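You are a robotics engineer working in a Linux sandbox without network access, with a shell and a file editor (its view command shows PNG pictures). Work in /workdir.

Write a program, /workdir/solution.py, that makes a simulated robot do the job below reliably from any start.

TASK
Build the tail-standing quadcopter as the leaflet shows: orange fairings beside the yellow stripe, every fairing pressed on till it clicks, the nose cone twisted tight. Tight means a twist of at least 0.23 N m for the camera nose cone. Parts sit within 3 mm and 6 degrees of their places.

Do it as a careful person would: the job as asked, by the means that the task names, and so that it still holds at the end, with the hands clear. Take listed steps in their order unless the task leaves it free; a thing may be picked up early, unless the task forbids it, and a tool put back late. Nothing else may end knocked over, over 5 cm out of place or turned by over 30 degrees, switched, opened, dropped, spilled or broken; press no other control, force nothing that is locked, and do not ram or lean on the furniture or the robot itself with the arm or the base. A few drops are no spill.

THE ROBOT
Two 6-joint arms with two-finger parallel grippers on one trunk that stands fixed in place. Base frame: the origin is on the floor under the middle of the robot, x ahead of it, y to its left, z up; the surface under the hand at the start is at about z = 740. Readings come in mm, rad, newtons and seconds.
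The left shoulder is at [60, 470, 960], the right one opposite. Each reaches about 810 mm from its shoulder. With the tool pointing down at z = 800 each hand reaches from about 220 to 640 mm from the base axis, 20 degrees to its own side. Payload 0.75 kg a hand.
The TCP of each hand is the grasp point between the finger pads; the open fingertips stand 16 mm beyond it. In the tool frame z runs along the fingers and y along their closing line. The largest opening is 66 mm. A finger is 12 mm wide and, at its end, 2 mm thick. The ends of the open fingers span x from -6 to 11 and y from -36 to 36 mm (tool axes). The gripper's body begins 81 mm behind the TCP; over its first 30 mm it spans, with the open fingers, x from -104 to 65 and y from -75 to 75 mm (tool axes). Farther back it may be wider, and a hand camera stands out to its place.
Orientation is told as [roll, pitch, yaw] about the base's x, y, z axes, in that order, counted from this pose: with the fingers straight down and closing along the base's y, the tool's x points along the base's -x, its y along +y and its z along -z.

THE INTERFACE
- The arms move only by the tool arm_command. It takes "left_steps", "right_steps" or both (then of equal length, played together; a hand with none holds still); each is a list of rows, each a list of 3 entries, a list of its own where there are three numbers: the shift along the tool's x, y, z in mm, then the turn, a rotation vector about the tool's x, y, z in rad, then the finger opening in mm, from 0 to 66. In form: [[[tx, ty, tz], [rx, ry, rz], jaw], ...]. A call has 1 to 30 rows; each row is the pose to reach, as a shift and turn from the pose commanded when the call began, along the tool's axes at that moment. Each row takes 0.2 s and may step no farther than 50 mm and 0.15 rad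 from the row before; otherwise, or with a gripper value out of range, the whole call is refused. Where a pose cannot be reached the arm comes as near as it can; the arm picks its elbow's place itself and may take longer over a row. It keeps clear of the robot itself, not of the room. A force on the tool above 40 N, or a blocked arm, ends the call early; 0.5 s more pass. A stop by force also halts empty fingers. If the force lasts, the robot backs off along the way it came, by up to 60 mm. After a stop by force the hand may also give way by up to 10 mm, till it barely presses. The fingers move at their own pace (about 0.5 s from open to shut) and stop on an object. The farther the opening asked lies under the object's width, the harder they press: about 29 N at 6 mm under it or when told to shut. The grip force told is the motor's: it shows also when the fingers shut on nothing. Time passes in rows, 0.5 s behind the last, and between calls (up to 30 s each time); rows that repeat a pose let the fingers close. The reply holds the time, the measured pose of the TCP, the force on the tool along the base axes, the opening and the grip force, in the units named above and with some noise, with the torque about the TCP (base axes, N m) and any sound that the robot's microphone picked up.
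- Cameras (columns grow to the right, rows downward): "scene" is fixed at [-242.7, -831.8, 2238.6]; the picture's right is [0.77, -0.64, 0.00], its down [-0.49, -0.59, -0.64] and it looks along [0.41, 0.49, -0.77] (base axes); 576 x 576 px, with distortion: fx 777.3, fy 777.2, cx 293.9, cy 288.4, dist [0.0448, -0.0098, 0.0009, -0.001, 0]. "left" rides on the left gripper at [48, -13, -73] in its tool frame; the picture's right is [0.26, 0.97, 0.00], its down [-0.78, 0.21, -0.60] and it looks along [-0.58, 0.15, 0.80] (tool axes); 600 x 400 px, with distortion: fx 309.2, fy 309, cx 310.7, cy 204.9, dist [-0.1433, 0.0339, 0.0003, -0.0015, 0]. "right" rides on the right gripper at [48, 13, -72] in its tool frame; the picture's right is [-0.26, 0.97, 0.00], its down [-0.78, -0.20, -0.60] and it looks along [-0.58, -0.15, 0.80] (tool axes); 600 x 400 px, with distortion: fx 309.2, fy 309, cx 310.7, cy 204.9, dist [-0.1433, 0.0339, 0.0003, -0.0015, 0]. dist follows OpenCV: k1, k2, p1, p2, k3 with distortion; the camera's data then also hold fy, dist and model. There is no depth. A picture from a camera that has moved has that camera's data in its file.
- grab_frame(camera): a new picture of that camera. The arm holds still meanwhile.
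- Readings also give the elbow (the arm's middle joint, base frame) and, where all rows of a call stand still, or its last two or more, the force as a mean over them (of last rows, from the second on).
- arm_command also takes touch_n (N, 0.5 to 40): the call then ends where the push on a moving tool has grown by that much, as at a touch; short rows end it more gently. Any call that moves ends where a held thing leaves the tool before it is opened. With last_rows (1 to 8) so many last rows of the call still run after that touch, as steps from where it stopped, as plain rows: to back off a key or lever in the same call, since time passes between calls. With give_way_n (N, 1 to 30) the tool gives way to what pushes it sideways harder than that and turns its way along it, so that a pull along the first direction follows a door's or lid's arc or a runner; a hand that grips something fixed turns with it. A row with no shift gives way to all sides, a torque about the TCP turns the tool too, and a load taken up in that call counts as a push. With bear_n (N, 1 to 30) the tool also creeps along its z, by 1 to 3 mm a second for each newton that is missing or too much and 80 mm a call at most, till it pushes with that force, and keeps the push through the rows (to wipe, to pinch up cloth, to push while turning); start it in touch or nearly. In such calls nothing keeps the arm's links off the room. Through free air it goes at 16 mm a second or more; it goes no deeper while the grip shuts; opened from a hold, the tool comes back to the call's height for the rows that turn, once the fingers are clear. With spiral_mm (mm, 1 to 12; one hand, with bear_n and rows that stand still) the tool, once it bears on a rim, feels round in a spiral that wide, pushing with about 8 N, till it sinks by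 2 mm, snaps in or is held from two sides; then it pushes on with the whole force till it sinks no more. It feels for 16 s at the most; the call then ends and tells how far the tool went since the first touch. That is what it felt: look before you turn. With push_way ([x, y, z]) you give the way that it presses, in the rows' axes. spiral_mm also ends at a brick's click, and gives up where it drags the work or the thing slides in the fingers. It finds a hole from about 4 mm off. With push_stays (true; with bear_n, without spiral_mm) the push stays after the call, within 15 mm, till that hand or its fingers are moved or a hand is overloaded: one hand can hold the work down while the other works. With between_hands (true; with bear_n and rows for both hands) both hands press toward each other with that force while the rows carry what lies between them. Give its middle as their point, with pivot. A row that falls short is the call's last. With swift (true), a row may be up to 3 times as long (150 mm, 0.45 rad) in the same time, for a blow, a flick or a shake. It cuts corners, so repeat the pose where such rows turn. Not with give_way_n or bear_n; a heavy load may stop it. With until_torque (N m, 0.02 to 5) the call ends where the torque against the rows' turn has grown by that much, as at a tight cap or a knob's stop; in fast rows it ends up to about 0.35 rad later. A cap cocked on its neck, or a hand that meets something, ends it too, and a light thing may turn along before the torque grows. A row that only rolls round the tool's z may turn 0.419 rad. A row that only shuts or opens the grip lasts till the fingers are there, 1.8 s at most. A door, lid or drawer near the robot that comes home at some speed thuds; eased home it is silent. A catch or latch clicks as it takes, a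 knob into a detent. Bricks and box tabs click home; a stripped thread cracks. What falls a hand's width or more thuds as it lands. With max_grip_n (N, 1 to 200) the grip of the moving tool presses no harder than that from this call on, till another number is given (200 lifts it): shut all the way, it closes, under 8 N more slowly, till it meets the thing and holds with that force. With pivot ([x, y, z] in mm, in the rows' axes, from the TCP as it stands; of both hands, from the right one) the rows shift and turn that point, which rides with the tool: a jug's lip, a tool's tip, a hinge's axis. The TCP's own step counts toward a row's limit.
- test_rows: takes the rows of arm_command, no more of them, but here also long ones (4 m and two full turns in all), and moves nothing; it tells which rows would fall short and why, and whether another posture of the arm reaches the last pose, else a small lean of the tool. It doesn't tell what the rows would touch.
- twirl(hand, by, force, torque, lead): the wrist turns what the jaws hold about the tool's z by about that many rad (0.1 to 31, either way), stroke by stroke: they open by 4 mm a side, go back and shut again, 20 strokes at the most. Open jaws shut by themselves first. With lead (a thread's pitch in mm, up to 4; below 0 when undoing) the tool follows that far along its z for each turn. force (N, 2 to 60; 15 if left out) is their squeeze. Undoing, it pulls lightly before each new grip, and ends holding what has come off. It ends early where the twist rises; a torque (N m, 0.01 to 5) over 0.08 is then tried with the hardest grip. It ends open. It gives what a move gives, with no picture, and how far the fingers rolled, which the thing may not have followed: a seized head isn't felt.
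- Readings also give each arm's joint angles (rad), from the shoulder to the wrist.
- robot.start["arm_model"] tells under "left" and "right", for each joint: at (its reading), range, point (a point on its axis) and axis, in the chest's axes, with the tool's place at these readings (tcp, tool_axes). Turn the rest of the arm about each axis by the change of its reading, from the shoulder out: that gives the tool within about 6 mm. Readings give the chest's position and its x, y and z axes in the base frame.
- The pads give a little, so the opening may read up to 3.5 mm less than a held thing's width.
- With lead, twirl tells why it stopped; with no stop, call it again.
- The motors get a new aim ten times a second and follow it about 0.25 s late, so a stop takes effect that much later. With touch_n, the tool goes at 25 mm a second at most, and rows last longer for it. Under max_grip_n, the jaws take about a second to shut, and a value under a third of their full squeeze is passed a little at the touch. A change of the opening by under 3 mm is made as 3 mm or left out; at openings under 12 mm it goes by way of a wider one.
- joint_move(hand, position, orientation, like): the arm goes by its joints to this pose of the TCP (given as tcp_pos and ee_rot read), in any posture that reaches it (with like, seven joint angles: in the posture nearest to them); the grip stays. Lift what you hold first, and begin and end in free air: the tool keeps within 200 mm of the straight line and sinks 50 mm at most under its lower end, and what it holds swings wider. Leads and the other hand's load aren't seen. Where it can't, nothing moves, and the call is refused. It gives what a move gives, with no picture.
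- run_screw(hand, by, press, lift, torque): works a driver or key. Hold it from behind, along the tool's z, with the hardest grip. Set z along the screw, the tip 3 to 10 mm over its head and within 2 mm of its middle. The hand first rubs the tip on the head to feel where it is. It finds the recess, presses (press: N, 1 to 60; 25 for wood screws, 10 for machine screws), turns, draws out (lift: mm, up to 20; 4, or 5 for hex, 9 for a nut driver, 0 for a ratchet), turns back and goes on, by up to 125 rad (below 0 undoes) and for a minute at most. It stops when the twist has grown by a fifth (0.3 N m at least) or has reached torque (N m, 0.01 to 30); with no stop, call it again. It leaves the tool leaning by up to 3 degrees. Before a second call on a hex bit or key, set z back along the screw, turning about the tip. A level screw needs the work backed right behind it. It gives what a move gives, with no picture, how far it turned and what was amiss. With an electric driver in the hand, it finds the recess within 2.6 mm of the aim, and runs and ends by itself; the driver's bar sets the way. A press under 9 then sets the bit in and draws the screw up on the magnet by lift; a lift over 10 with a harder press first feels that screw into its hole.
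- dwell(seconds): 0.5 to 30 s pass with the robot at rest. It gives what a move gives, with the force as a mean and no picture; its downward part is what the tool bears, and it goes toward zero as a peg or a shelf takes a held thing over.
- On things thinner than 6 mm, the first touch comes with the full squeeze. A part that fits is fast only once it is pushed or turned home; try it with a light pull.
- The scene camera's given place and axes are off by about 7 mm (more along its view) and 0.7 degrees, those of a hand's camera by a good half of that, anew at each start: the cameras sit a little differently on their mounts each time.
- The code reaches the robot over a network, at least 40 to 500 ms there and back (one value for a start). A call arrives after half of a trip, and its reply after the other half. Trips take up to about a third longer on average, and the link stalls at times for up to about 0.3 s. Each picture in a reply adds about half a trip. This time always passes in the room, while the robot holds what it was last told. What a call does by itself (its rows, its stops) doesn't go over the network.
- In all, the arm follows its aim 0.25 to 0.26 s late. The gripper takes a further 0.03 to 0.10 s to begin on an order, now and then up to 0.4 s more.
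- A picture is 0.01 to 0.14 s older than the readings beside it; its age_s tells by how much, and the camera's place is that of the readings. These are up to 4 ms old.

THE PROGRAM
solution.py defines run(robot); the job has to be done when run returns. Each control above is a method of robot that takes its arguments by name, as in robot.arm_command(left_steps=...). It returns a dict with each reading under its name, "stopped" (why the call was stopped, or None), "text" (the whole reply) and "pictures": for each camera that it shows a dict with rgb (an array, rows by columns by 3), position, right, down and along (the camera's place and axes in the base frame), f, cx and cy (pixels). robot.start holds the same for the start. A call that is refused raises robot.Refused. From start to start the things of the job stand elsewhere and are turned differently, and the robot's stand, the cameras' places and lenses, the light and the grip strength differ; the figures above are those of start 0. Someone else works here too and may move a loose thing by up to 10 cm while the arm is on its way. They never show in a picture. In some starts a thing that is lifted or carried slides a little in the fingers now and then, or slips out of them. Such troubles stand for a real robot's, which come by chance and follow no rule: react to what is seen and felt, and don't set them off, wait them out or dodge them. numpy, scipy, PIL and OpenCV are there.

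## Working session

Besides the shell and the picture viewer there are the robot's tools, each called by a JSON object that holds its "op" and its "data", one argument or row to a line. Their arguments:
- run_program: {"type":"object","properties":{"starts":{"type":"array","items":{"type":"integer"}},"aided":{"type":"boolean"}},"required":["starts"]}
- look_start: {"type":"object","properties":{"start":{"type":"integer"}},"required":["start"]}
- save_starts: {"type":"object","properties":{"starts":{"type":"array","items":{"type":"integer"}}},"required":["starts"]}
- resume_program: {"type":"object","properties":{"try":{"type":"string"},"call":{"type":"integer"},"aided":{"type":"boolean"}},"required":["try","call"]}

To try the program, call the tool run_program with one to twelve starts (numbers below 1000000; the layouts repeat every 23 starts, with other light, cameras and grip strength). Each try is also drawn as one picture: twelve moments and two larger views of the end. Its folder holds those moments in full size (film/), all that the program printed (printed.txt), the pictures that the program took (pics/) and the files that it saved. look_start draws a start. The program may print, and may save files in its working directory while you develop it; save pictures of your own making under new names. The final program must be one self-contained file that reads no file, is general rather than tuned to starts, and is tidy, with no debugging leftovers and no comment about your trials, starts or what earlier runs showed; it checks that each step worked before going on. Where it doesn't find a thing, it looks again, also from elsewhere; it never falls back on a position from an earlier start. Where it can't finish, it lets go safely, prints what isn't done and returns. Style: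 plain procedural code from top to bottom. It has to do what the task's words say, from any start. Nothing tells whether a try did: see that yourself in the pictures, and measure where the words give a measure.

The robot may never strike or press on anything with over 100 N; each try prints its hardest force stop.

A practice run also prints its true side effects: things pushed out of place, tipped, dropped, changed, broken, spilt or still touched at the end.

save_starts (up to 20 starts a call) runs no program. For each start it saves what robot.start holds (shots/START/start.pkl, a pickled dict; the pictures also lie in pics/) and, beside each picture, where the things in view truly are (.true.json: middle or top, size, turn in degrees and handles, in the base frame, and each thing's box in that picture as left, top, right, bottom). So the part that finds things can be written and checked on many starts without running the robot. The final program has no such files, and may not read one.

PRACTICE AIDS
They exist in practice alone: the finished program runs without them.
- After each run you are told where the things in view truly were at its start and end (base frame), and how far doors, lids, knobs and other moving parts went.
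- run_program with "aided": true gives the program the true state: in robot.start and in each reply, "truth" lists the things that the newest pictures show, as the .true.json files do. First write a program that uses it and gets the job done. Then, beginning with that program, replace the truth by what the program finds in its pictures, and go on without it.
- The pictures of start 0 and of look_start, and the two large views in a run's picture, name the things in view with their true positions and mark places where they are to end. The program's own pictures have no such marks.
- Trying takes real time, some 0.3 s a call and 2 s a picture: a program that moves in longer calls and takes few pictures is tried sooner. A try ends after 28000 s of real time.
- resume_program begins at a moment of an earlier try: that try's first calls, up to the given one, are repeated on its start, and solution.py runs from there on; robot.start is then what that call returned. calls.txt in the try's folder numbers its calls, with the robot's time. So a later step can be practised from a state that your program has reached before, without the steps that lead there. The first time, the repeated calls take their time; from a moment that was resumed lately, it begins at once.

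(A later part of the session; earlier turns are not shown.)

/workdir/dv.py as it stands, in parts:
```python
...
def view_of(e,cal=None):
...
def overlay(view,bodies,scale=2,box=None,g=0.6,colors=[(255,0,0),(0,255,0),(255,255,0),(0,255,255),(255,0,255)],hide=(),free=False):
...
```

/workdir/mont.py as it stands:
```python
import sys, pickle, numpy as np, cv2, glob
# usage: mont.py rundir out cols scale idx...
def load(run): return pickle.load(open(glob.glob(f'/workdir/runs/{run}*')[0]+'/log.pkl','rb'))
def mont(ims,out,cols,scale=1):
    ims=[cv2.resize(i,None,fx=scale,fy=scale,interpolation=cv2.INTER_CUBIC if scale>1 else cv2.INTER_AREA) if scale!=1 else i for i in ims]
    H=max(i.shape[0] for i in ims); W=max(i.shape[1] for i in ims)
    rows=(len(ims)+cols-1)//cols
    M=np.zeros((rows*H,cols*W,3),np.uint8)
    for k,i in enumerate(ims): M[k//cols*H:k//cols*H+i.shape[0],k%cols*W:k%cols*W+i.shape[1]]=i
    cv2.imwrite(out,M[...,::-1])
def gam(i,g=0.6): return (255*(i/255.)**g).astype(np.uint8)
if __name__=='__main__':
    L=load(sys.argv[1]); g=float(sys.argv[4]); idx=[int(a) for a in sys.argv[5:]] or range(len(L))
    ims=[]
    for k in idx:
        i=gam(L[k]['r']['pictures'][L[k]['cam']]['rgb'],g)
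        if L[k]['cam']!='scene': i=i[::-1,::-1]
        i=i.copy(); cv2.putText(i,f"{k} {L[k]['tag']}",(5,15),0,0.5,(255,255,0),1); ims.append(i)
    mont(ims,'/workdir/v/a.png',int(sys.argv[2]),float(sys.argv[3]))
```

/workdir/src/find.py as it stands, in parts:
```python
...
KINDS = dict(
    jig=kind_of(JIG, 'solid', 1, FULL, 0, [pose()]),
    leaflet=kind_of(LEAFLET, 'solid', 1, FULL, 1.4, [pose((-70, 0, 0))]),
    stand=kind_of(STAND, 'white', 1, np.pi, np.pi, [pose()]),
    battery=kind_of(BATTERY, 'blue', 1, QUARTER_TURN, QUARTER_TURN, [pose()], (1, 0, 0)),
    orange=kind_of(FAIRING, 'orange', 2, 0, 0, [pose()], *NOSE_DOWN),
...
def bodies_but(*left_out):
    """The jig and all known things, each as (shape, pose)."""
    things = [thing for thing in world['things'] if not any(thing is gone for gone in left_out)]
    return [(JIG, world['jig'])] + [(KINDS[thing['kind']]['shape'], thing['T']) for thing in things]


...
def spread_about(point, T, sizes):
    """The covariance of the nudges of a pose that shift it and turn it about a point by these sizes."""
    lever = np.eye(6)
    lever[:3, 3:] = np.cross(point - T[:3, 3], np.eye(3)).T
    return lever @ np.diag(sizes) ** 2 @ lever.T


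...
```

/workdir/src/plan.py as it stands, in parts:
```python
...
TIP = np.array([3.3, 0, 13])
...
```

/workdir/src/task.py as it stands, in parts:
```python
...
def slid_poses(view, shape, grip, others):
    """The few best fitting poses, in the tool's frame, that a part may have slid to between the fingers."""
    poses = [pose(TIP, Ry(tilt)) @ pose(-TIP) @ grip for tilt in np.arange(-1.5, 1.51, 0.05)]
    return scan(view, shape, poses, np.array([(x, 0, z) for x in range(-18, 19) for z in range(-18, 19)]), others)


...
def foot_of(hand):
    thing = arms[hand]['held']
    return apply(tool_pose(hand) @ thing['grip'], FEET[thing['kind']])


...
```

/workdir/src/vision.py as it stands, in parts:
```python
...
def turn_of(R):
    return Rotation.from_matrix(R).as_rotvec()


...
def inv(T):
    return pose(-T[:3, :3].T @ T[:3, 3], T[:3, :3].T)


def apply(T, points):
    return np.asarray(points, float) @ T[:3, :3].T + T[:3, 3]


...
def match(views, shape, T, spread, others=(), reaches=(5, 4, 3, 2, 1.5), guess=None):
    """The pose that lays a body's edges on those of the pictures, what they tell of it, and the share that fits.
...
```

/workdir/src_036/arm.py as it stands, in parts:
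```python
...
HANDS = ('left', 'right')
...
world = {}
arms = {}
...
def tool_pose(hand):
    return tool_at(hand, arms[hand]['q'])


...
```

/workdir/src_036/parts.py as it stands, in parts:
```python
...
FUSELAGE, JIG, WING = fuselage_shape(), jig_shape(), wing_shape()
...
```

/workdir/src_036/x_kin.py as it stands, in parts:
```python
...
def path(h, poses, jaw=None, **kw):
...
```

```bash
cd /workdir; for s in 101 70 85 120 123; do echo "== $s"; grep -h "TRIAL\|ring off\|drawn\|RESULT\|skip\|no pick\|no entry\|!!\|fitted \[\|probe (ring\|held up\|LOST\|not plac" runs/039_start$s/notes.txt | awk '{ if ($2=="TRIAL") printf "\n%s T k%s %s #%s %s:", $1,$3,$4,$5,$6; else if ($2=="ring") printf " %.1f@%.0f", $4,$5; else if ($2=="probe") printf " p"; else if ($2=="drawn") printf " (%.1f@%.0f)",$3,$4; else if ($2=="RESULT") printf " => %s %s@%s", $3,$4,$5; else printf "\n   %s", substr($0,1,100) }'; echo; done; awk '$1>50 && $1<330' runs/039_start85/notes.txt | grep -v "travel\|recheck\|fuselage\|held wing\|hover" | cut -c1-110 | head -70
```

```text
== 101
 p
166 T k0 left #0 6.10: p 8.2@14 (8.4@12) (4.6@15) (3.7@11) 4.1@12 (4.9@12) (1.9@17) (1.0@11) 1.2@11 => True 1.18@10.93 p
201 T k0 left #1 -5.14: p -3.9@17 (-3.8@12) (-0.7@18) (1.2@10) 1.4@10 1.5@7 1.3@7 => True 1.28@6.57 p
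236 T k0 left #2 5.53: p 6.5@12 (6.4@12) (3.1@14) (2.3@12) 4.5@12 (5.3@12) (1.6@17) (0.2@13) 0.3@13 => True 0.26@12.69
   257 fitted [1.7 -0.9 0.08 0.00 -0.00 0.00] p
280 T k3 right #0 -4.76: p -4.5@18 (-4.8@11) (1.1@18) (1.6@17) 0.9@18 => True 0.68@12.25 p
313 T k3 right #1 5.05: p 3.0@15 4.0@12 (3.5@12) (-0.6@17) (1.0@14) 1.2@14 => True 1.50@12.58 p
339 T k3 right #2 -5.31: p -6.6@15 (-6.8@12) (-1.0@18) (0.2@12) 0.8@12 => True 0.85@12.38
   355 fitted [0.5 -0.3 -0.3 -0.00 -0.00 0.00]
== 70
 p p
182 T k0 left #0 5.78: p 5.8@16 (6.0@12) (3.3@14) (3.2@12) 3.8@12 (4.0@12) (3.9@13) (3.7@12) 3.8@11 (4.7@12) (1.5@17) (0.2@13) 0.5@13 => True 0.47@13.01 p
225 T k0 left #1 -2.92: p -3.4@16 (-3.2@12) (0.3@18) (0.3@12) 0.6@12 => True 0.55@11.91 p
250 T k0 left #2 6.16: p 6.5@16 (7.1@12) (3.4@16) (2.8@12) 3.8@11 (5.1@12) (1.8@17) (2.1@11) 2.2@11 -0.4@11 => True -0.42@11.20
   272 fitted [0.7 -0.5 -0.3 -0.00 0.00 0.00] p
300 T k3 right #0 -4.99: p -4.4@17 (-3.7@13) (-0.8@18) (0.2@13) -0.2@13 => True -0.16@12.99 p p
337 T k3 right #1 5.25: p 4.7@13 (5.7@12) (-0.3@17) (-0.0@11) -0.0@11 => True -0.01@11.05 p
367 T k3 right #2 -4.83: p -5.2@16 (-4.7@12) (-1.4@18) (-0.3@13) -0.8@13 => True -0.77@12.75
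   383 fitted [1.2 0.19 0.7 -0.00 0.00 0.00]
== 85
 p
292 T k0 left #0 7.80: p 6.8@17 (8.1@12) (3.1@17) (1.7@12) 2.0@12 0.2@12 => True 0.19@12.03 p p p
340 T k0 left #1 -5.43: p p p -0.6@16 => True -0.66@12.77 p p p p
413 T k0 left #2 7.29: p 7.2@17 (7.9@12) (3.1@16) (2.1@11) 2.4@11 0.0@11 => True 0.04@10.81
   431 fitted [0.03 0.7 -0.6 -0.00 -0.00 0.00] p p
461 T k3 right #0 -5.51: p -6.2@16 (-6.2@12) (-3.5@16) (-3.3@12) -4.7@12 (-4.6@12) (-4.5@14) (-3.2@12) -5.3@12 (-5.9@12) (-2.0@16) (-0.2@13) -2.2@14 -1.6@14 -0.3@14 => True 1.49@13.92 p p
517 T k3 right #1 4.62: p 4.7@16 (3.8@12) (-1.4@17) (-0.5@12) -0.8@12 => True -0.82@12.04 p
548 T k3 right #2 -5.89: p -6.0@18 (-6.4@12) (-1.0@18) (-0.5@13) -0.6@13 => True -0.60@12.98
   565 fitted [0.3 -0.7 0.4 0.00 -0.00 0.00]
== 120
 p
161 T k0 left #0 3.41: p 3.1@18 4.2@12 (4.2@12) (1.2@17) (0.3@12) 0.5@12 => True 0.50@11.88 p
191 T k0 left #1 -4.04: p -2.7@17 -0.1@7 => True -0.06@7.19 p
217 T k0 left #2 5.79: p p 6.9@17 (7.5@12) (3.8@14) (2.7@12) 4.6@11 (5.0@12) (4.9@12) (3.6@11) 5.0@11 (2.0@17) (0.4@18) (-0.2@12) 0.1@12 => True 0.09@12.09
   252 fitted [0.22 -0.8 -0.3 0.00 -0.00 0.00] p
275 T k3 right #0 -4.55: p -4.4@15 (-3.8@12) (0.3@17) (-0.5@10) -0.9@10 => True -0.90@9.66 p
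298 T k3 right #1 5.73: p 4.6@14 (5.3@12) (0.5@17) (-0.5@12) -0.7@12 => True -0.70@11.80 p
327 T k3 right #2 -5.39: p -4.7@17 (-4.0@12) (-0.2@17) (-0.8@10) -1.0@10 => True -1.03@10.13
   343 fitted [0.07 0.7 0.11 0.00 0.00 -0.00]
== 123
 p
161 T k0 left #0 5.59: p 5.4@17 (5.0@13) (3.6@13) (2.5@12) 4.3@12 (4.5@12) (4.2@12) (3.3@11) 4.8@12 (4.5@14) (0.9@16) (0.3@14) -0.0@14 => True -0.15@12.43 p
199 T k0 left #1 -5.49: p -5.5@17 (-5.6@12) (-0.2@17) (0.2@12) 0.4@12 => True 0.41@12.08 p p
238 T k0 left #2 5.93: p p 6.0@15 (6.2@12) (3.8@14) (2.6@12) 3.9@11 (5.3@11) (4.1@12) (4.1@11) 5.2@11 (5.9@11) (5.2@13) (3.7@12) 4.5@13 (4.8@12) (4.6@12) (4.0@12) 4.2@12 (4.0@15) (0.3@22) (0.4@14) -0.6@14 => True -0.57@13.62
   287 fitted [-0.06 1.5 -0.4 0.00 -0.00 0.00] p
310 T k3 right #0 -4.47: p -3.9@17 (-3.2@12) (-3.2@14) (-2.5@12) -3.6@12 (-4.0@12) (-2.8@13) (-1.3@12) -4.4@13 (-4.2@13) (-4.2@13) (-3.7@13) -4.4@13 (-4.5@13) (-5.0@13) (-4.3@13) -4.4@13 (-4.2@13) (-5.0@14) (-4.8@14) -4.7@14 (-4.9@14) (-5.1@14) (-4.8@14) => True -3.98@13.62 p
369 T k3 right #1 4.91: p 5.3@17 (5.7@12) (0.3@17) (-0.4@11) -0.7@11 => True -0.67@10.61 p
397 T k3 right #2 -5.18: p -5.1@15 (-5.0@12) (0.0@17) (-0.6@11) -1.0@11 => True -1.01@11.39
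   415 fitted [1.3 1.0 0.14 0.00 0.00 -0.00]
52 stripe [156.5 -160.0 -50.0 -160.0]
52 MOVE wing left (table,295,120,90,z1.0) 3.94 0.00 [462.0 287.0 739.6]
60 gripped wing left 11.60 27.10
71 MOVE wing right (slot,0) 0.40 38.00 [294.8 120.2 740.7]
79 gripped wing right 11.60 26.90
92 probe (slot,0) 0 [-0.5 0.6 52.9] [5.5 4.6 2.4]
94 release (slot,0) [-0.4 -0.17 37.7]
101 seated wing (slot,0) [-0.11 -0.22 -0.14 0.00] 0.66 0.89 0.92
101 fitted (slot,0) True True [-0.11 -0.22 -0.14 -0.00 0.00 0.00]
101 MOVE wing left (slot,3) 0.43 38.00 [508.3 134.8 738.5]
109 gripped wing left 11.60 27.00
127 probe (slot,3) 0 [-1.0 0.01 59.9] [-0.10 -0.20 6.4]
137 probe (slot,3) 0 [-0.9 -1.6 61.1] [-0.10 -0.6 8.1]
150 probe (slot,3) 0 [2.0 -0.05 65.0] [-0.3 0.10 5.8]
157 probe (slot,3) 0 [3.0 -0.7 64.9] [4.3 -3.9 5.8]
168 probe (slot,3) 0 [2.7 -1.0 65.1] [-5.8 6.5 6.0]
175 probe (slot,3) 0 [1.7 -0.4 65.1] [-7.5 7.5 6.3]
183 probe (slot,3) 0 [3.4 0.3 65.2] [2.6 -3.0 7.0]
191 probe (slot,3) 0 [4.0 -0.3 65.1] [7.0 -7.4 7.8]
202 probe (slot,3) 0 [3.6 -0.6 65.2] [2.0 -1.9 5.5]
208 probe (slot,3) 0 [-0.5 -0.09 65.4] [3.0 -2.3 5.5]
210 set aside (table,295,-120,-90,z1.0) 1.31
219 MOVE wing left (slot,3) 0.77 38.00 [376.3 110.8 739.5]
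227 gripped wing left 11.60 27.30
244 probe (slot,3) 0 [6.1 -0.5 65.5] [9.2 -10.6 7.6]
258 probe (slot,3) 0 [-0.4 -0.7 56.5] [0.7 0.00 3.6]
259 release (slot,3) [-1.3 0.15 43.1]
267 seated wing (slot,3) [0.22 -0.11 -1.1 -0.02] 0.56 0.91 0.92
267 fitted (slot,3) True True [0.22 -0.11 -1.1 0.00 0.00 -0.02]
268 CP 12 open 542.60
272 seated motor (stand,0) [0.4 -0.3 -0.3 0.00] 0.46 1.00 0.34
274 seated motor (stand,0) [0.07 -0.3 0.4 0.00] 0.41 1.00 0.34
277 gripped motor left 12.20 27.20
279 held motor [-0.5 -0.3 0.5 -0.01 -0.00 -0.00] 0.54 86.67
281 held motor [-0.04 -0.01 -0.4 -0.00 0.00 0.00] 0.55 90.34
281 seated wing (slot,0) [-0.5 -0.5 -0.4 -0.01] 0.58 0.50 0.77
288 held motor [-0.4 -0.24 0.4 -0.02 0.03 -0.00] 0.55 74.22
288 seated wing (slot,0) [-0.13 -0.6 -0.05 0.01] 0.62 0.71 0.53
288 probe (ring,0) 0 [-0.5 0.3 16.8] [-0.7 1.1 3.3]
290 held motor [-0.09 -0.07 0.08 0.00 0.00 0.00] 0.45 55.68
292 held motor [0.08 0.04 -0.05 -0.00 -0.00 -0.00] 0.56 92.98
292 seated wing (slot,0) [0.4 -0.06 -0.4 0.07] 0.48 0.49 0.76
292 TRIAL 0 left 0 7.80 0
304 held motor [0.04 0.08 -0.06 0.00 0.01 0.00] 0.60 81.03
304 seated wing (slot,0) [0.3 -0.24 -0.18 0.10] 0.60 0.67 0.54
304 probe (ring,0) 0 [-0.5 0.4 17.3] [-1.4 0.7 2.3]
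304 ring off 6.78 17.27
305    drawn 8.11 12.46
306    drawn 3.12 17.49
307    drawn 1.68 11.95
308 held motor [-0.18 -0.08 -0.05 -0.00 0.01 -0.00] 0.60 61.54
308 ring off 2.01 11.91
310 held motor [0.01 -0.02 0.02 -0.00 -0.00 0.00] 0.58 59.50
310 ring off 0.19 12.03
310 RESULT True 0.19 12.03
312 held motor [0.08 -0.15 0.22 -0.00 -0.02 -0.00] 0.58 96.41
312 seated wing (slot,0) [0.22 0.3 -0.7 0.01] 0.59 0.48 0.71
320 held motor [-0.12 0.06 -0.15 -0.01 0.02 -0.00] 0.55 92.44
320 seated wing (slot,0) [0.20 -0.6 -0.23 0.02] 0.58 0.72 0.68
320 probe (ring,0) 0 [0.7 -2.1 24.0] [9.5 -3.2 7.9]
325 held motor [0.09 0.11 -0.05 0.00 -0.00 0.00] 0.56 77.82
325 seated wing (slot,0) [0.5 -0.18 -0.3 0.06] 0.65 0.84 0.60
325 probe (ring,0) 0 [-0.02 0.05 20.1] [-8.0 5.9 2.1]
```

```bash
cd /workdir && awk '$1>=109 && $1<=260' runs/039_start85/notes.txt | grep -v "travel\|recheck" | cut -c1-110 | head -64; cat > q20.py <<'E'
# q20.py RUN n... : crops round the fuselage top with overlays
from dv import *
L={e['n']:e for e in load(sys.argv[1])}; ims=[]
for n in map(int,sys.argv[2:]):
    e=L[n]; v=view_of(e); world.update(copy.deepcopy(e['after'])[0]); arms.update(copy.deepcopy(e['after'])[1]); t=arms[e['cam']]['held']
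    ims.append(cv2.resize(overlay(v,[(FUSELAGE,world['fuselage']),(KINDS[t['kind']]['shape'],t['T'])],4,(foot_of(e['cam']),170,170),0.5),(500,500)))
mont(ims,'v/a.png',3)
E
python3 q20.py 039_start85 127 150 157 191 208 244
```

```text
109 gripped wing left 11.60 27.00
111 held wing [0.6 0.5 0.9 0.01 -0.02 0.00] 0.52 95.38
113 held wing [-0.03 -0.22 -0.6 -0.01 0.15 0.03] 0.56 111.92
113 fuselage [-0.8 0.4 -0.17] 0.76 9.87
123 hover 8 [-0.3 1.5 1.6]
127 held wing [-2.4 0.4 -0.07 0.01 0.03 -0.01] 0.51 92.67
127 fuselage [0.02 0.05 0.05] 0.46 49.35
127 probe (slot,3) 0 [-1.0 0.01 59.9] [-0.10 -0.20 6.4]
133 hover 4 [0.18 0.09 -1.0]
137 held wing [-3.1 -0.7 0.5 -0.01 0.03 0.01] 0.52 67.68
137 fuselage [0.24 -0.25 0.18] 0.28 28.92
137 probe (slot,3) 0 [-0.9 -1.6 61.1] [-0.10 -0.6 8.1]
147 hover 8 [0.6 0.4 -0.00]
150 held wing [0.5 0.13 -0.01 0.00 -0.02 0.01] 0.57 75.64
150 fuselage [-0.17 0.4 -0.09] 0.52 40.47
150 probe (slot,3) 0 [2.0 -0.05 65.0] [-0.3 0.10 5.8]
154 hover 2 [-0.16 0.05 -0.8]
157 held wing [0.9 0.06 -0.03 0.00 -0.03 0.01] 0.61 79.86
157 fuselage [-0.6 -0.12 -0.01] 0.46 35.80
157 probe (slot,3) 0 [3.0 -0.7 64.9] [4.3 -3.9 5.8]
165 hover 6 [-0.4 -0.4 0.8]
168 held wing [0.3 -0.04 -0.02 -0.00 -0.03 0.00] 0.61 85.38
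168 fuselage [-0.6 0.20 -0.17] 0.45 34.08
168 probe (slot,3) 0 [2.7 -1.0 65.1] [-5.8 6.5 6.0]
172 hover 2 [-0.08 0.3 0.3]
175 held wing [-0.7 -0.13 -0.00 -0.00 0.00 0.01] 0.57 80.31
175 fuselage [-0.4 0.17 -0.08] 0.44 33.27
175 probe (slot,3) 0 [1.7 -0.4 65.1] [-7.5 7.5 6.3]
180 hover 3 [-0.20 0.4 -1.2]
183 held wing [0.4 0.02 0.01 -0.00 -0.00 -0.00] 0.64 92.05
183 fuselage [-0.3 0.12 -0.08] 0.42 29.78
183 probe (slot,3) 0 [3.4 0.3 65.2] [2.6 -3.0 7.0]
188 hover 3 [-0.03 -0.4 -3.3]
191 held wing [0.6 0.05 0.3 0.00 -0.05 0.00] 0.73 94.59
191 fuselage [-0.5 0.3 0.00] 0.49 35.46
191 probe (slot,3) 0 [4.0 -0.3 65.1] [7.0 -7.4 7.8]
199 hover 6 [-0.6 0.3 -1.4]
202 held wing [0.3 0.06 0.00 0.00 -0.01 -0.00] 0.75 98.68
202 fuselage [-0.5 0.5 -0.08] 0.42 30.63
202 probe (slot,3) 0 [3.6 -0.6 65.2] [2.0 -1.9 5.5]
206 hover 2 [-1.0 1.8 -5.5]
208 held wing [-0.4 -0.08 0.03 -0.00 0.01 -0.00] 0.73 96.82
208 fuselage [-0.22 0.15 0.05] 0.45 38.64
208 probe (slot,3) 0 [-0.5 -0.09 65.4] [3.0 -2.3 5.5]
210 set aside (table,295,-120,-90,z1.0) 1.31
212 held wing [1.9 0.3 0.00 0.01 -0.01 -0.02] 0.62 91.98
219 MOVE wing left (slot,3) 0.77 38.00 [376.3 110.8 739.5]
226 hover 2 [-0.8 0.3 -0.7]
227 gripped wing left 11.60 27.30
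229 held wing [1.2 -0.03 0.22 0.00 -0.02 0.02] 0.74 119.27
231 held wing [-0.9 -0.15 -0.10 -0.00 0.02 -0.01] 0.51 87.21
231 fuselage [-0.3 -0.17 -0.02] 0.23 4.86
241 hover 8 [2.5 -1.2 2.6]
244 held wing [0.10 0.4 -0.01 0.01 0.00 -0.01] 0.62 101.63
244 fuselage [0.04 -0.21 0.19] 0.50 46.09
244 probe (slot,3) 0 [6.1 -0.5 65.5] [9.2 -10.6 7.6]
254 hover 8 [-1.2 1.3 -3.3]
258 held wing [-1.3 -0.12 0.03 -0.00 0.02 -0.01] 0.61 89.43
258 fuselage [-0.09 0.3 -0.16] 0.43 56.22
258 probe (slot,3) 0 [-0.4 -0.7 56.5] [0.7 0.00 3.6]
259 release (slot,3) [-1.3 0.15 43.1]
```

View /workdir/v/a.png

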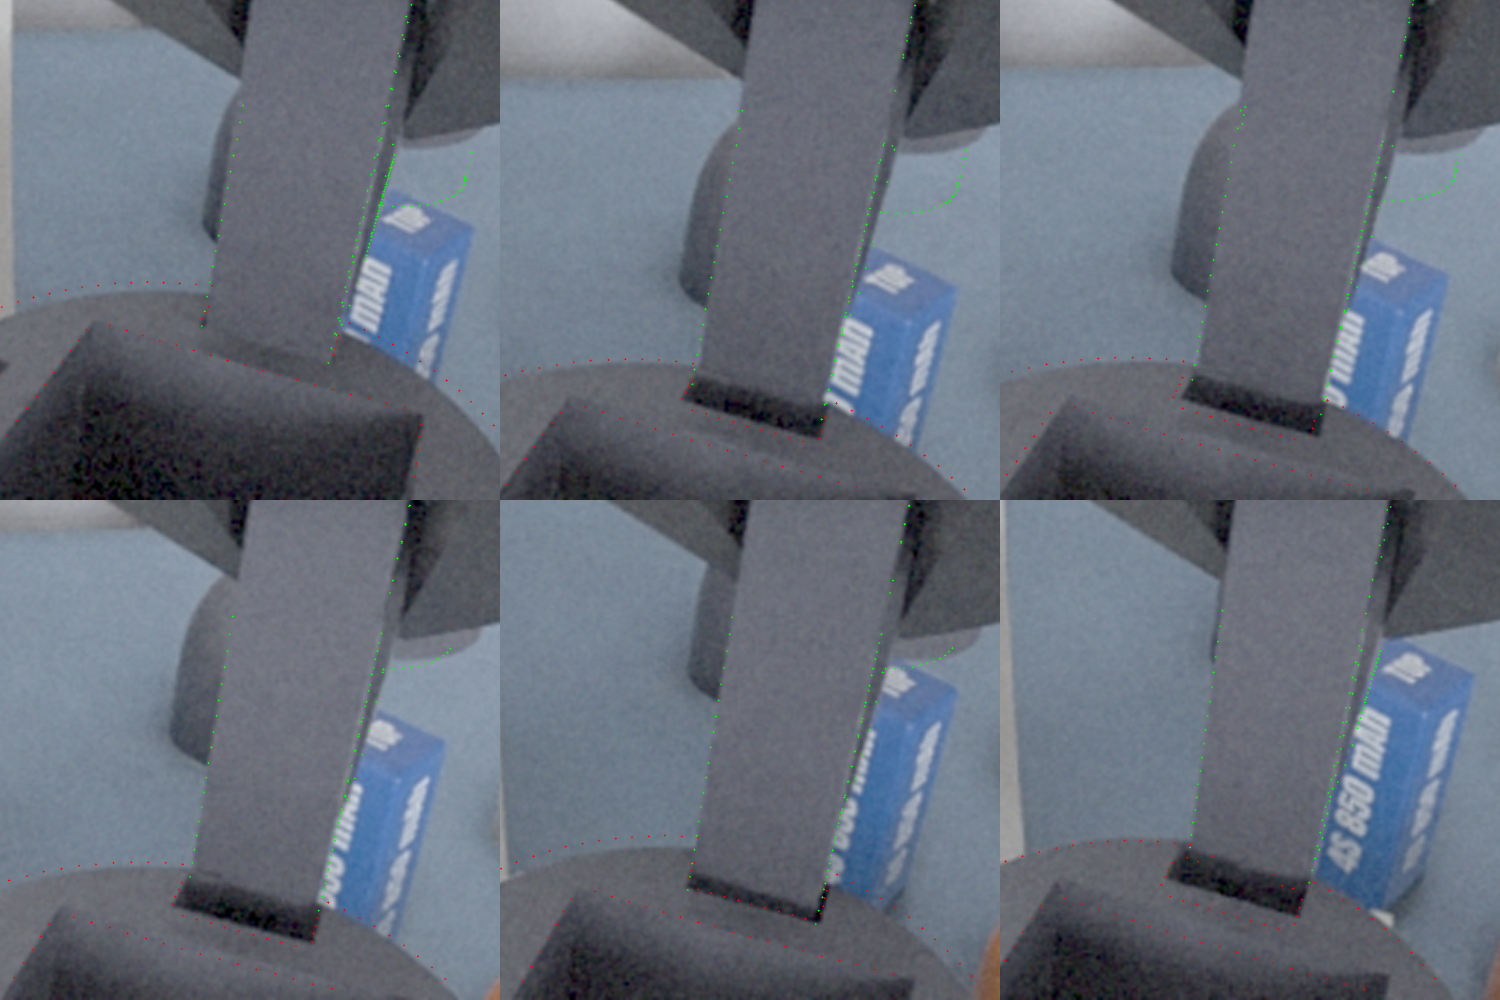

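```bash
cd /workdir && cat > q21.py <<'E'
# q21.py RUN n... : whole held part with overlay before (red) / after (green)
from dv import *
L={e['n']:e for e in load(sys.argv[1])}; ims=[]
for n in map(int,sys.argv[2:]):
    e=L[n]; v=view_of(e); h=e['cam']; g0=arms[h]['held']['grip']; t=e['after'][1][h]['held']; S=KINDS[t['kind']]['shape']
    ims.append(cv2.resize(overlay(v,[(S,tool_pose(h)@t['grip'])],3,(apply(tool_pose(h),TIP),330,330),0.5,colors=[(0,255,0)]),(560,560)))
mont(ims,'v/a.png',3)
E
python3 q21.py 039_start85 111 113 127 202 229 231
```

```text
(no output)
```

View /workdir/v/a.png

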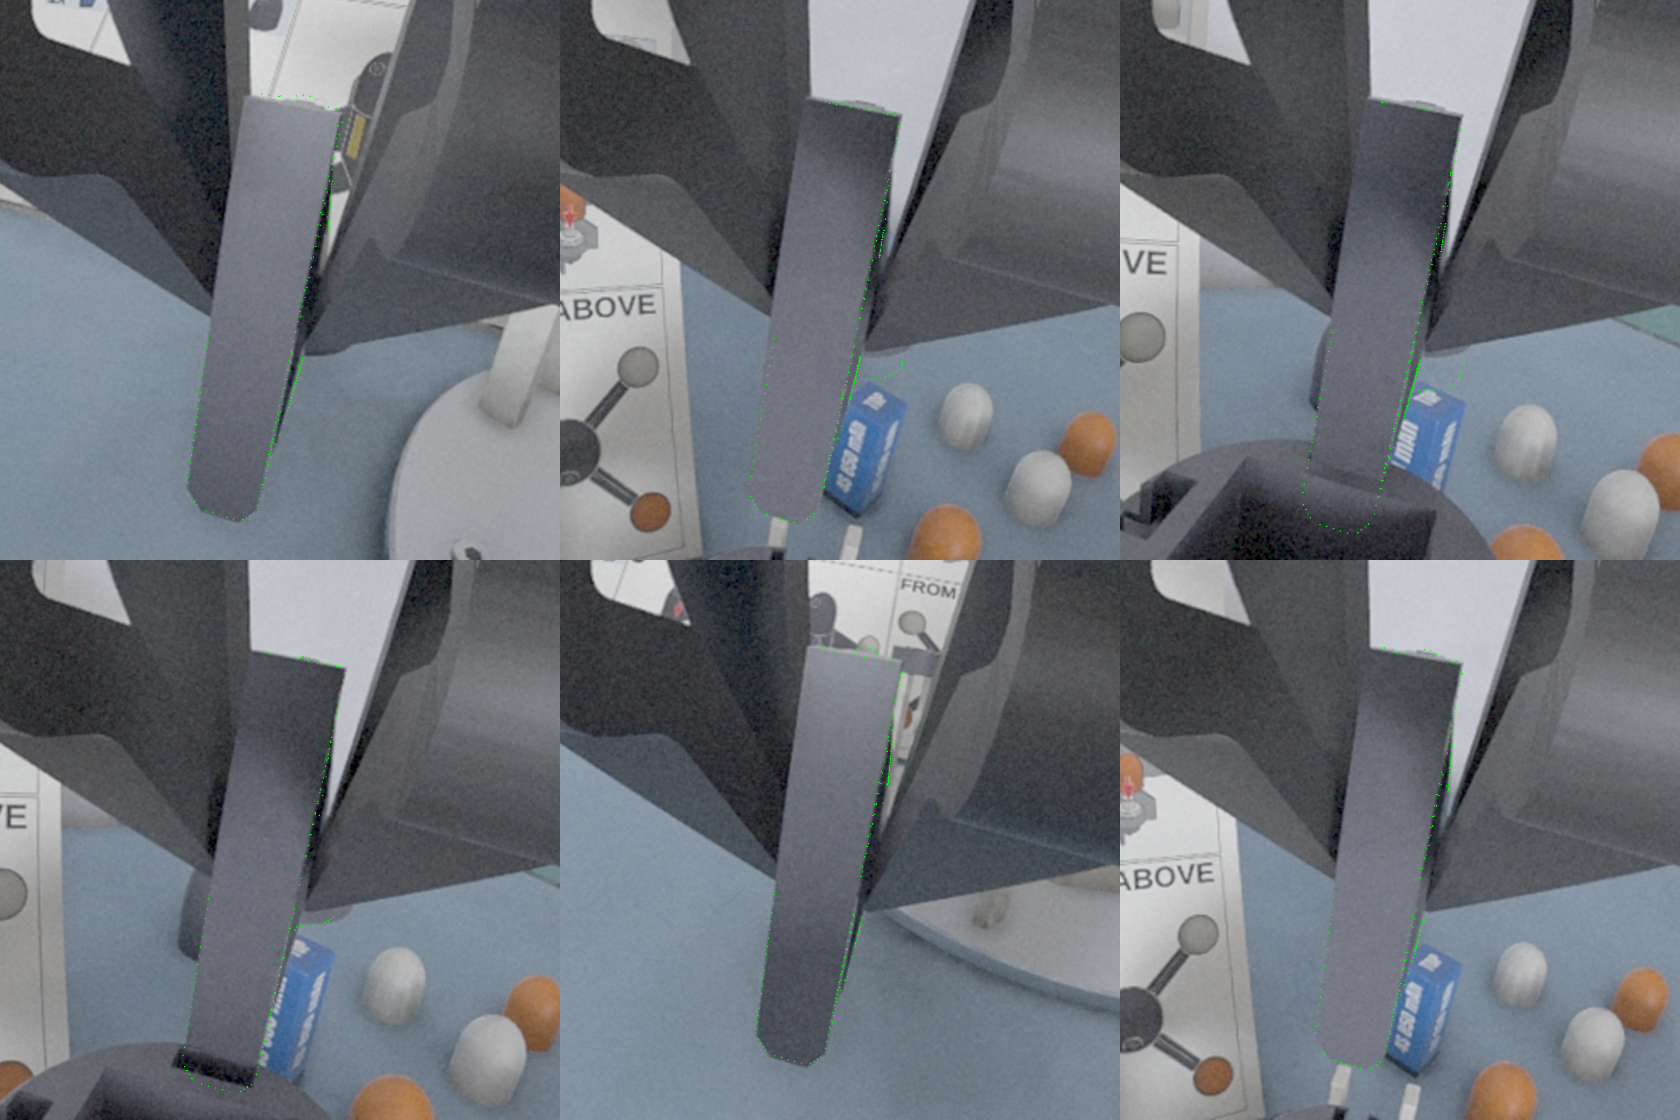

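```bash
cd /workdir && cat > q22.py <<'E'
# statistics of the slid search in regard_held
from dv import *
import glob
def trial(e):
    h=e['cam']; v=view_of(e); thing=arms[h]['held']; tool=tool_pose(h)
    for k in HANDS:
        if arms[k]['held']: arms[k]['held']['T']=tool_pose(k)@arms[k]['held']['grip']
    shape,grip=KINDS[thing['kind']]['shape'],thing['grip']; local=dict(v,T=inv(tool)@v['T'])
    held=[t for t in world['things'] if t['seat']==('hand',h)]
    others=[(b,inv(tool)@T) for b,T in bodies_but(*held)]
    spread=spread_about(TIP,grip,[1.5,0.6,1.5,0.015,0.05,0.015])
    best=match([local],shape,grip,spread,others,(9,7,5,4,3,2,1.5))
    if best['share']>=0.85*thing['clear']: return None
    slid=[match([local],shape,s,spread,others,(6,4,3,2,1.5)) for s in slid_poses(local,shape,grip,others)]
    alt=max(slid,key=lambda f:f['count']*f['share']) if slid else best
    return thing,best,alt,grip
def mv(T,grip):
    G=T@inv(grip); return '%.1f/%.2f'%(np.linalg.norm(apply(G,TIP)-TIP),turn_of(G[:3,:3])[1])
if __name__=='__main__':
  for run in sorted(os.path.basename(d) for a in sys.argv[1:] for d in glob.glob('runs/'+a+'*') if os.path.exists(d+'/log.pkl')):
    N={int(l.split()[0]) for l in open('runs/%s/notes.txt'%run) if l.split()[1]=='held' and l.split()[2]!='up'}
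    for e in load(run):
        if e['n'] in N:
            r=trial(e)
            if r:
                t,b,a,g=r
                if a['count']>1.2*b['count']+10: print(run,e['n'],t['kind'],'clear %.2f'%t['clear'],'prim %.2f %d %s'%(b['share'],b['count'],mv(b['T'],g)),'alt %.2f %d %s'%(a['share'],a['count'],mv(a['T'],g)),flush=True)
E
(python3 q22.py 036 > /tmp/a1.txt 2>&1 &) ; timeout 550 python3 q22.py 034 039 035 > /tmp/a2.txt 2>&1; sleep 5; cat /tmp/a1.txt /tmp/a2.txt
```

```text
036_start101 88 wing clear 0.71 prim 0.60 103 1.0/-0.03 alt 0.69 167 11.7/0.76
036_start101 253 wing clear 0.75 prim 0.30 63 1.2/-0.04 alt 0.65 139 12.7/-0.55
036_start101 655 white clear 0.89 prim 0.39 20 0.2/-0.00 alt 0.77 37 8.1/-0.89
036_start102 99 wing clear 0.70 prim 0.48 103 1.3/0.02 alt 0.66 138 0.5/-0.00
036_start105 117 wing clear 0.70 prim 0.53 112 1.2/0.02 alt 0.69 147 0.2/-0.00
036_start107 104 orange clear 0.70 prim 0.23 13 1.3/-0.01 alt 0.74 30 12.0/-0.73
036_start109 489 orange clear 0.97 prim 0.29 14 0.8/0.01 alt 0.88 35 2.2/-0.58
036_start109 526 orange clear 0.90 prim 0.31 18 2.2/-0.04 alt 0.84 36 17.2/-1.31
036_start109 562 orange clear 1.00 prim 0.23 13 0.8/-0.02 alt 0.91 37 1.5/-0.58
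036_start109 598 orange clear 0.95 prim 0.27 15 1.7/-0.03 alt 0.82 36 19.4/-1.16
036_start118 461 orange clear 1.00 prim 0.25 13 0.6/-0.02 alt 0.95 35 2.5/-0.57
036_start118 498 orange clear 0.92 prim 0.31 18 1.4/-0.01 alt 0.89 42 17.6/-1.11
034_start71 555 cone clear 0.70 prim 0.26 45 1.3/0.04 alt 0.65 112 15.6/0.01
034_start85 65 wing clear 0.70 prim 0.25 65 1.4/0.05 alt 0.73 190 5.0/0.05
034_start85 169 wing clear 0.70 prim 0.15 38 1.6/0.01 alt 0.52 120 12.1/0.05
034_start85 542 cone clear 0.70 prim 0.19 33 1.2/0.03 alt 0.70 100 15.0/0.00
034_start85 552 cone clear 0.70 prim 0.02 2 0.7/-0.02 alt 0.25 35 7.5/1.56
034_start85 564 cone clear 0.70 prim 0.02 2 0.7/-0.02 alt 0.20 31 4.4/1.40
034_start85 576 cone clear 0.70 prim 0.03 3 0.5/0.02 alt 0.27 32 5.7/-1.24
034_start85 588 cone clear 0.70 prim 0.04 6 0.6/-0.02 alt 0.27 35 17.5/-1.25
034_start85 600 cone clear 0.70 prim 0.07 9 1.6/-0.03 alt 0.18 47 10.5/0.41
034_start85 609 cone clear 0.70 prim 0.06 8 0.5/-0.01 alt 0.19 48 12.2/0.39
034_start85 627 cone clear 0.70 prim 0.08 11 0.6/0.01 alt 0.24 25 17.3/1.48
034_start85 635 cone clear 0.70 prim 0.07 10 0.9/-0.00 alt 0.26 27 16.7/1.52
034_start85 646 cone clear 0.70 prim 0.08 11 0.8/-0.03 alt 0.33 34 17.0/1.50
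034_start85 650 cone clear 0.70 prim 0.01 1 0.2/-0.00 alt 0.32 46 16.0/-1.36
034_start86 412 motor clear 0.57 prim 0.17 27 0.8/0.03 alt 0.52 83 1.4/0.63
034_start86 454 motor clear 0.56 prim 0.18 28 0.4/0.05 alt 0.48 83 2.3/0.75
034_start86 496 motor clear 0.49 prim 0.15 19 2.1/0.04 alt 0.51 88 2.9/0.94
034_start86 542 motor clear 0.52 prim 0.33 51 1.8/0.11 alt 0.50 84 0.6/0.26
034_start86 728 motor clear 0.45 prim 0.25 41 1.8/0.08 alt 0.59 90 1.4/0.35
035_start100 302 battery clear 0.70 prim 0.42 67 1.2/-0.02 alt 0.73 142 18.1/0.51
035_start92 105 white clear 0.70 prim 0.33 22 1.6/-0.03 alt 0.99 121 9.4/0.88
035_start92 186 motor clear 0.46 prim 0.23 12 1.0/0.06 alt 0.64 55 2.6/0.61
035_start98 268 white clear 0.70 prim 0.54 21 3.8/0.02 alt 0.82 40 3.0/-0.45
035_start98 289 white clear 0.70 prim 0.52 31 0.3/-0.04 alt 0.94 142 6.8/0.41
035_start99 117 motor clear 0.70 prim 0.24 41 0.2/-0.01 alt 0.46 80 5.4/-0.04
035_start99 165 white clear 0.70 prim 0.49 33 1.4/0.05 alt 0.97 135 8.7/0.81
039_start101 245 motor clear 0.61 prim 0.39 44 2.4/0.09 alt 0.63 70 2.9/0.01
039_start85 83 wing clear 0.71 prim 0.28 65 2.0/-0.02 alt 0.68 184 10.8/0.05
039_start85 113 wing clear 0.52 prim 0.44 79 0.7/0.01 alt 0.56 111 5.7/0.15
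```

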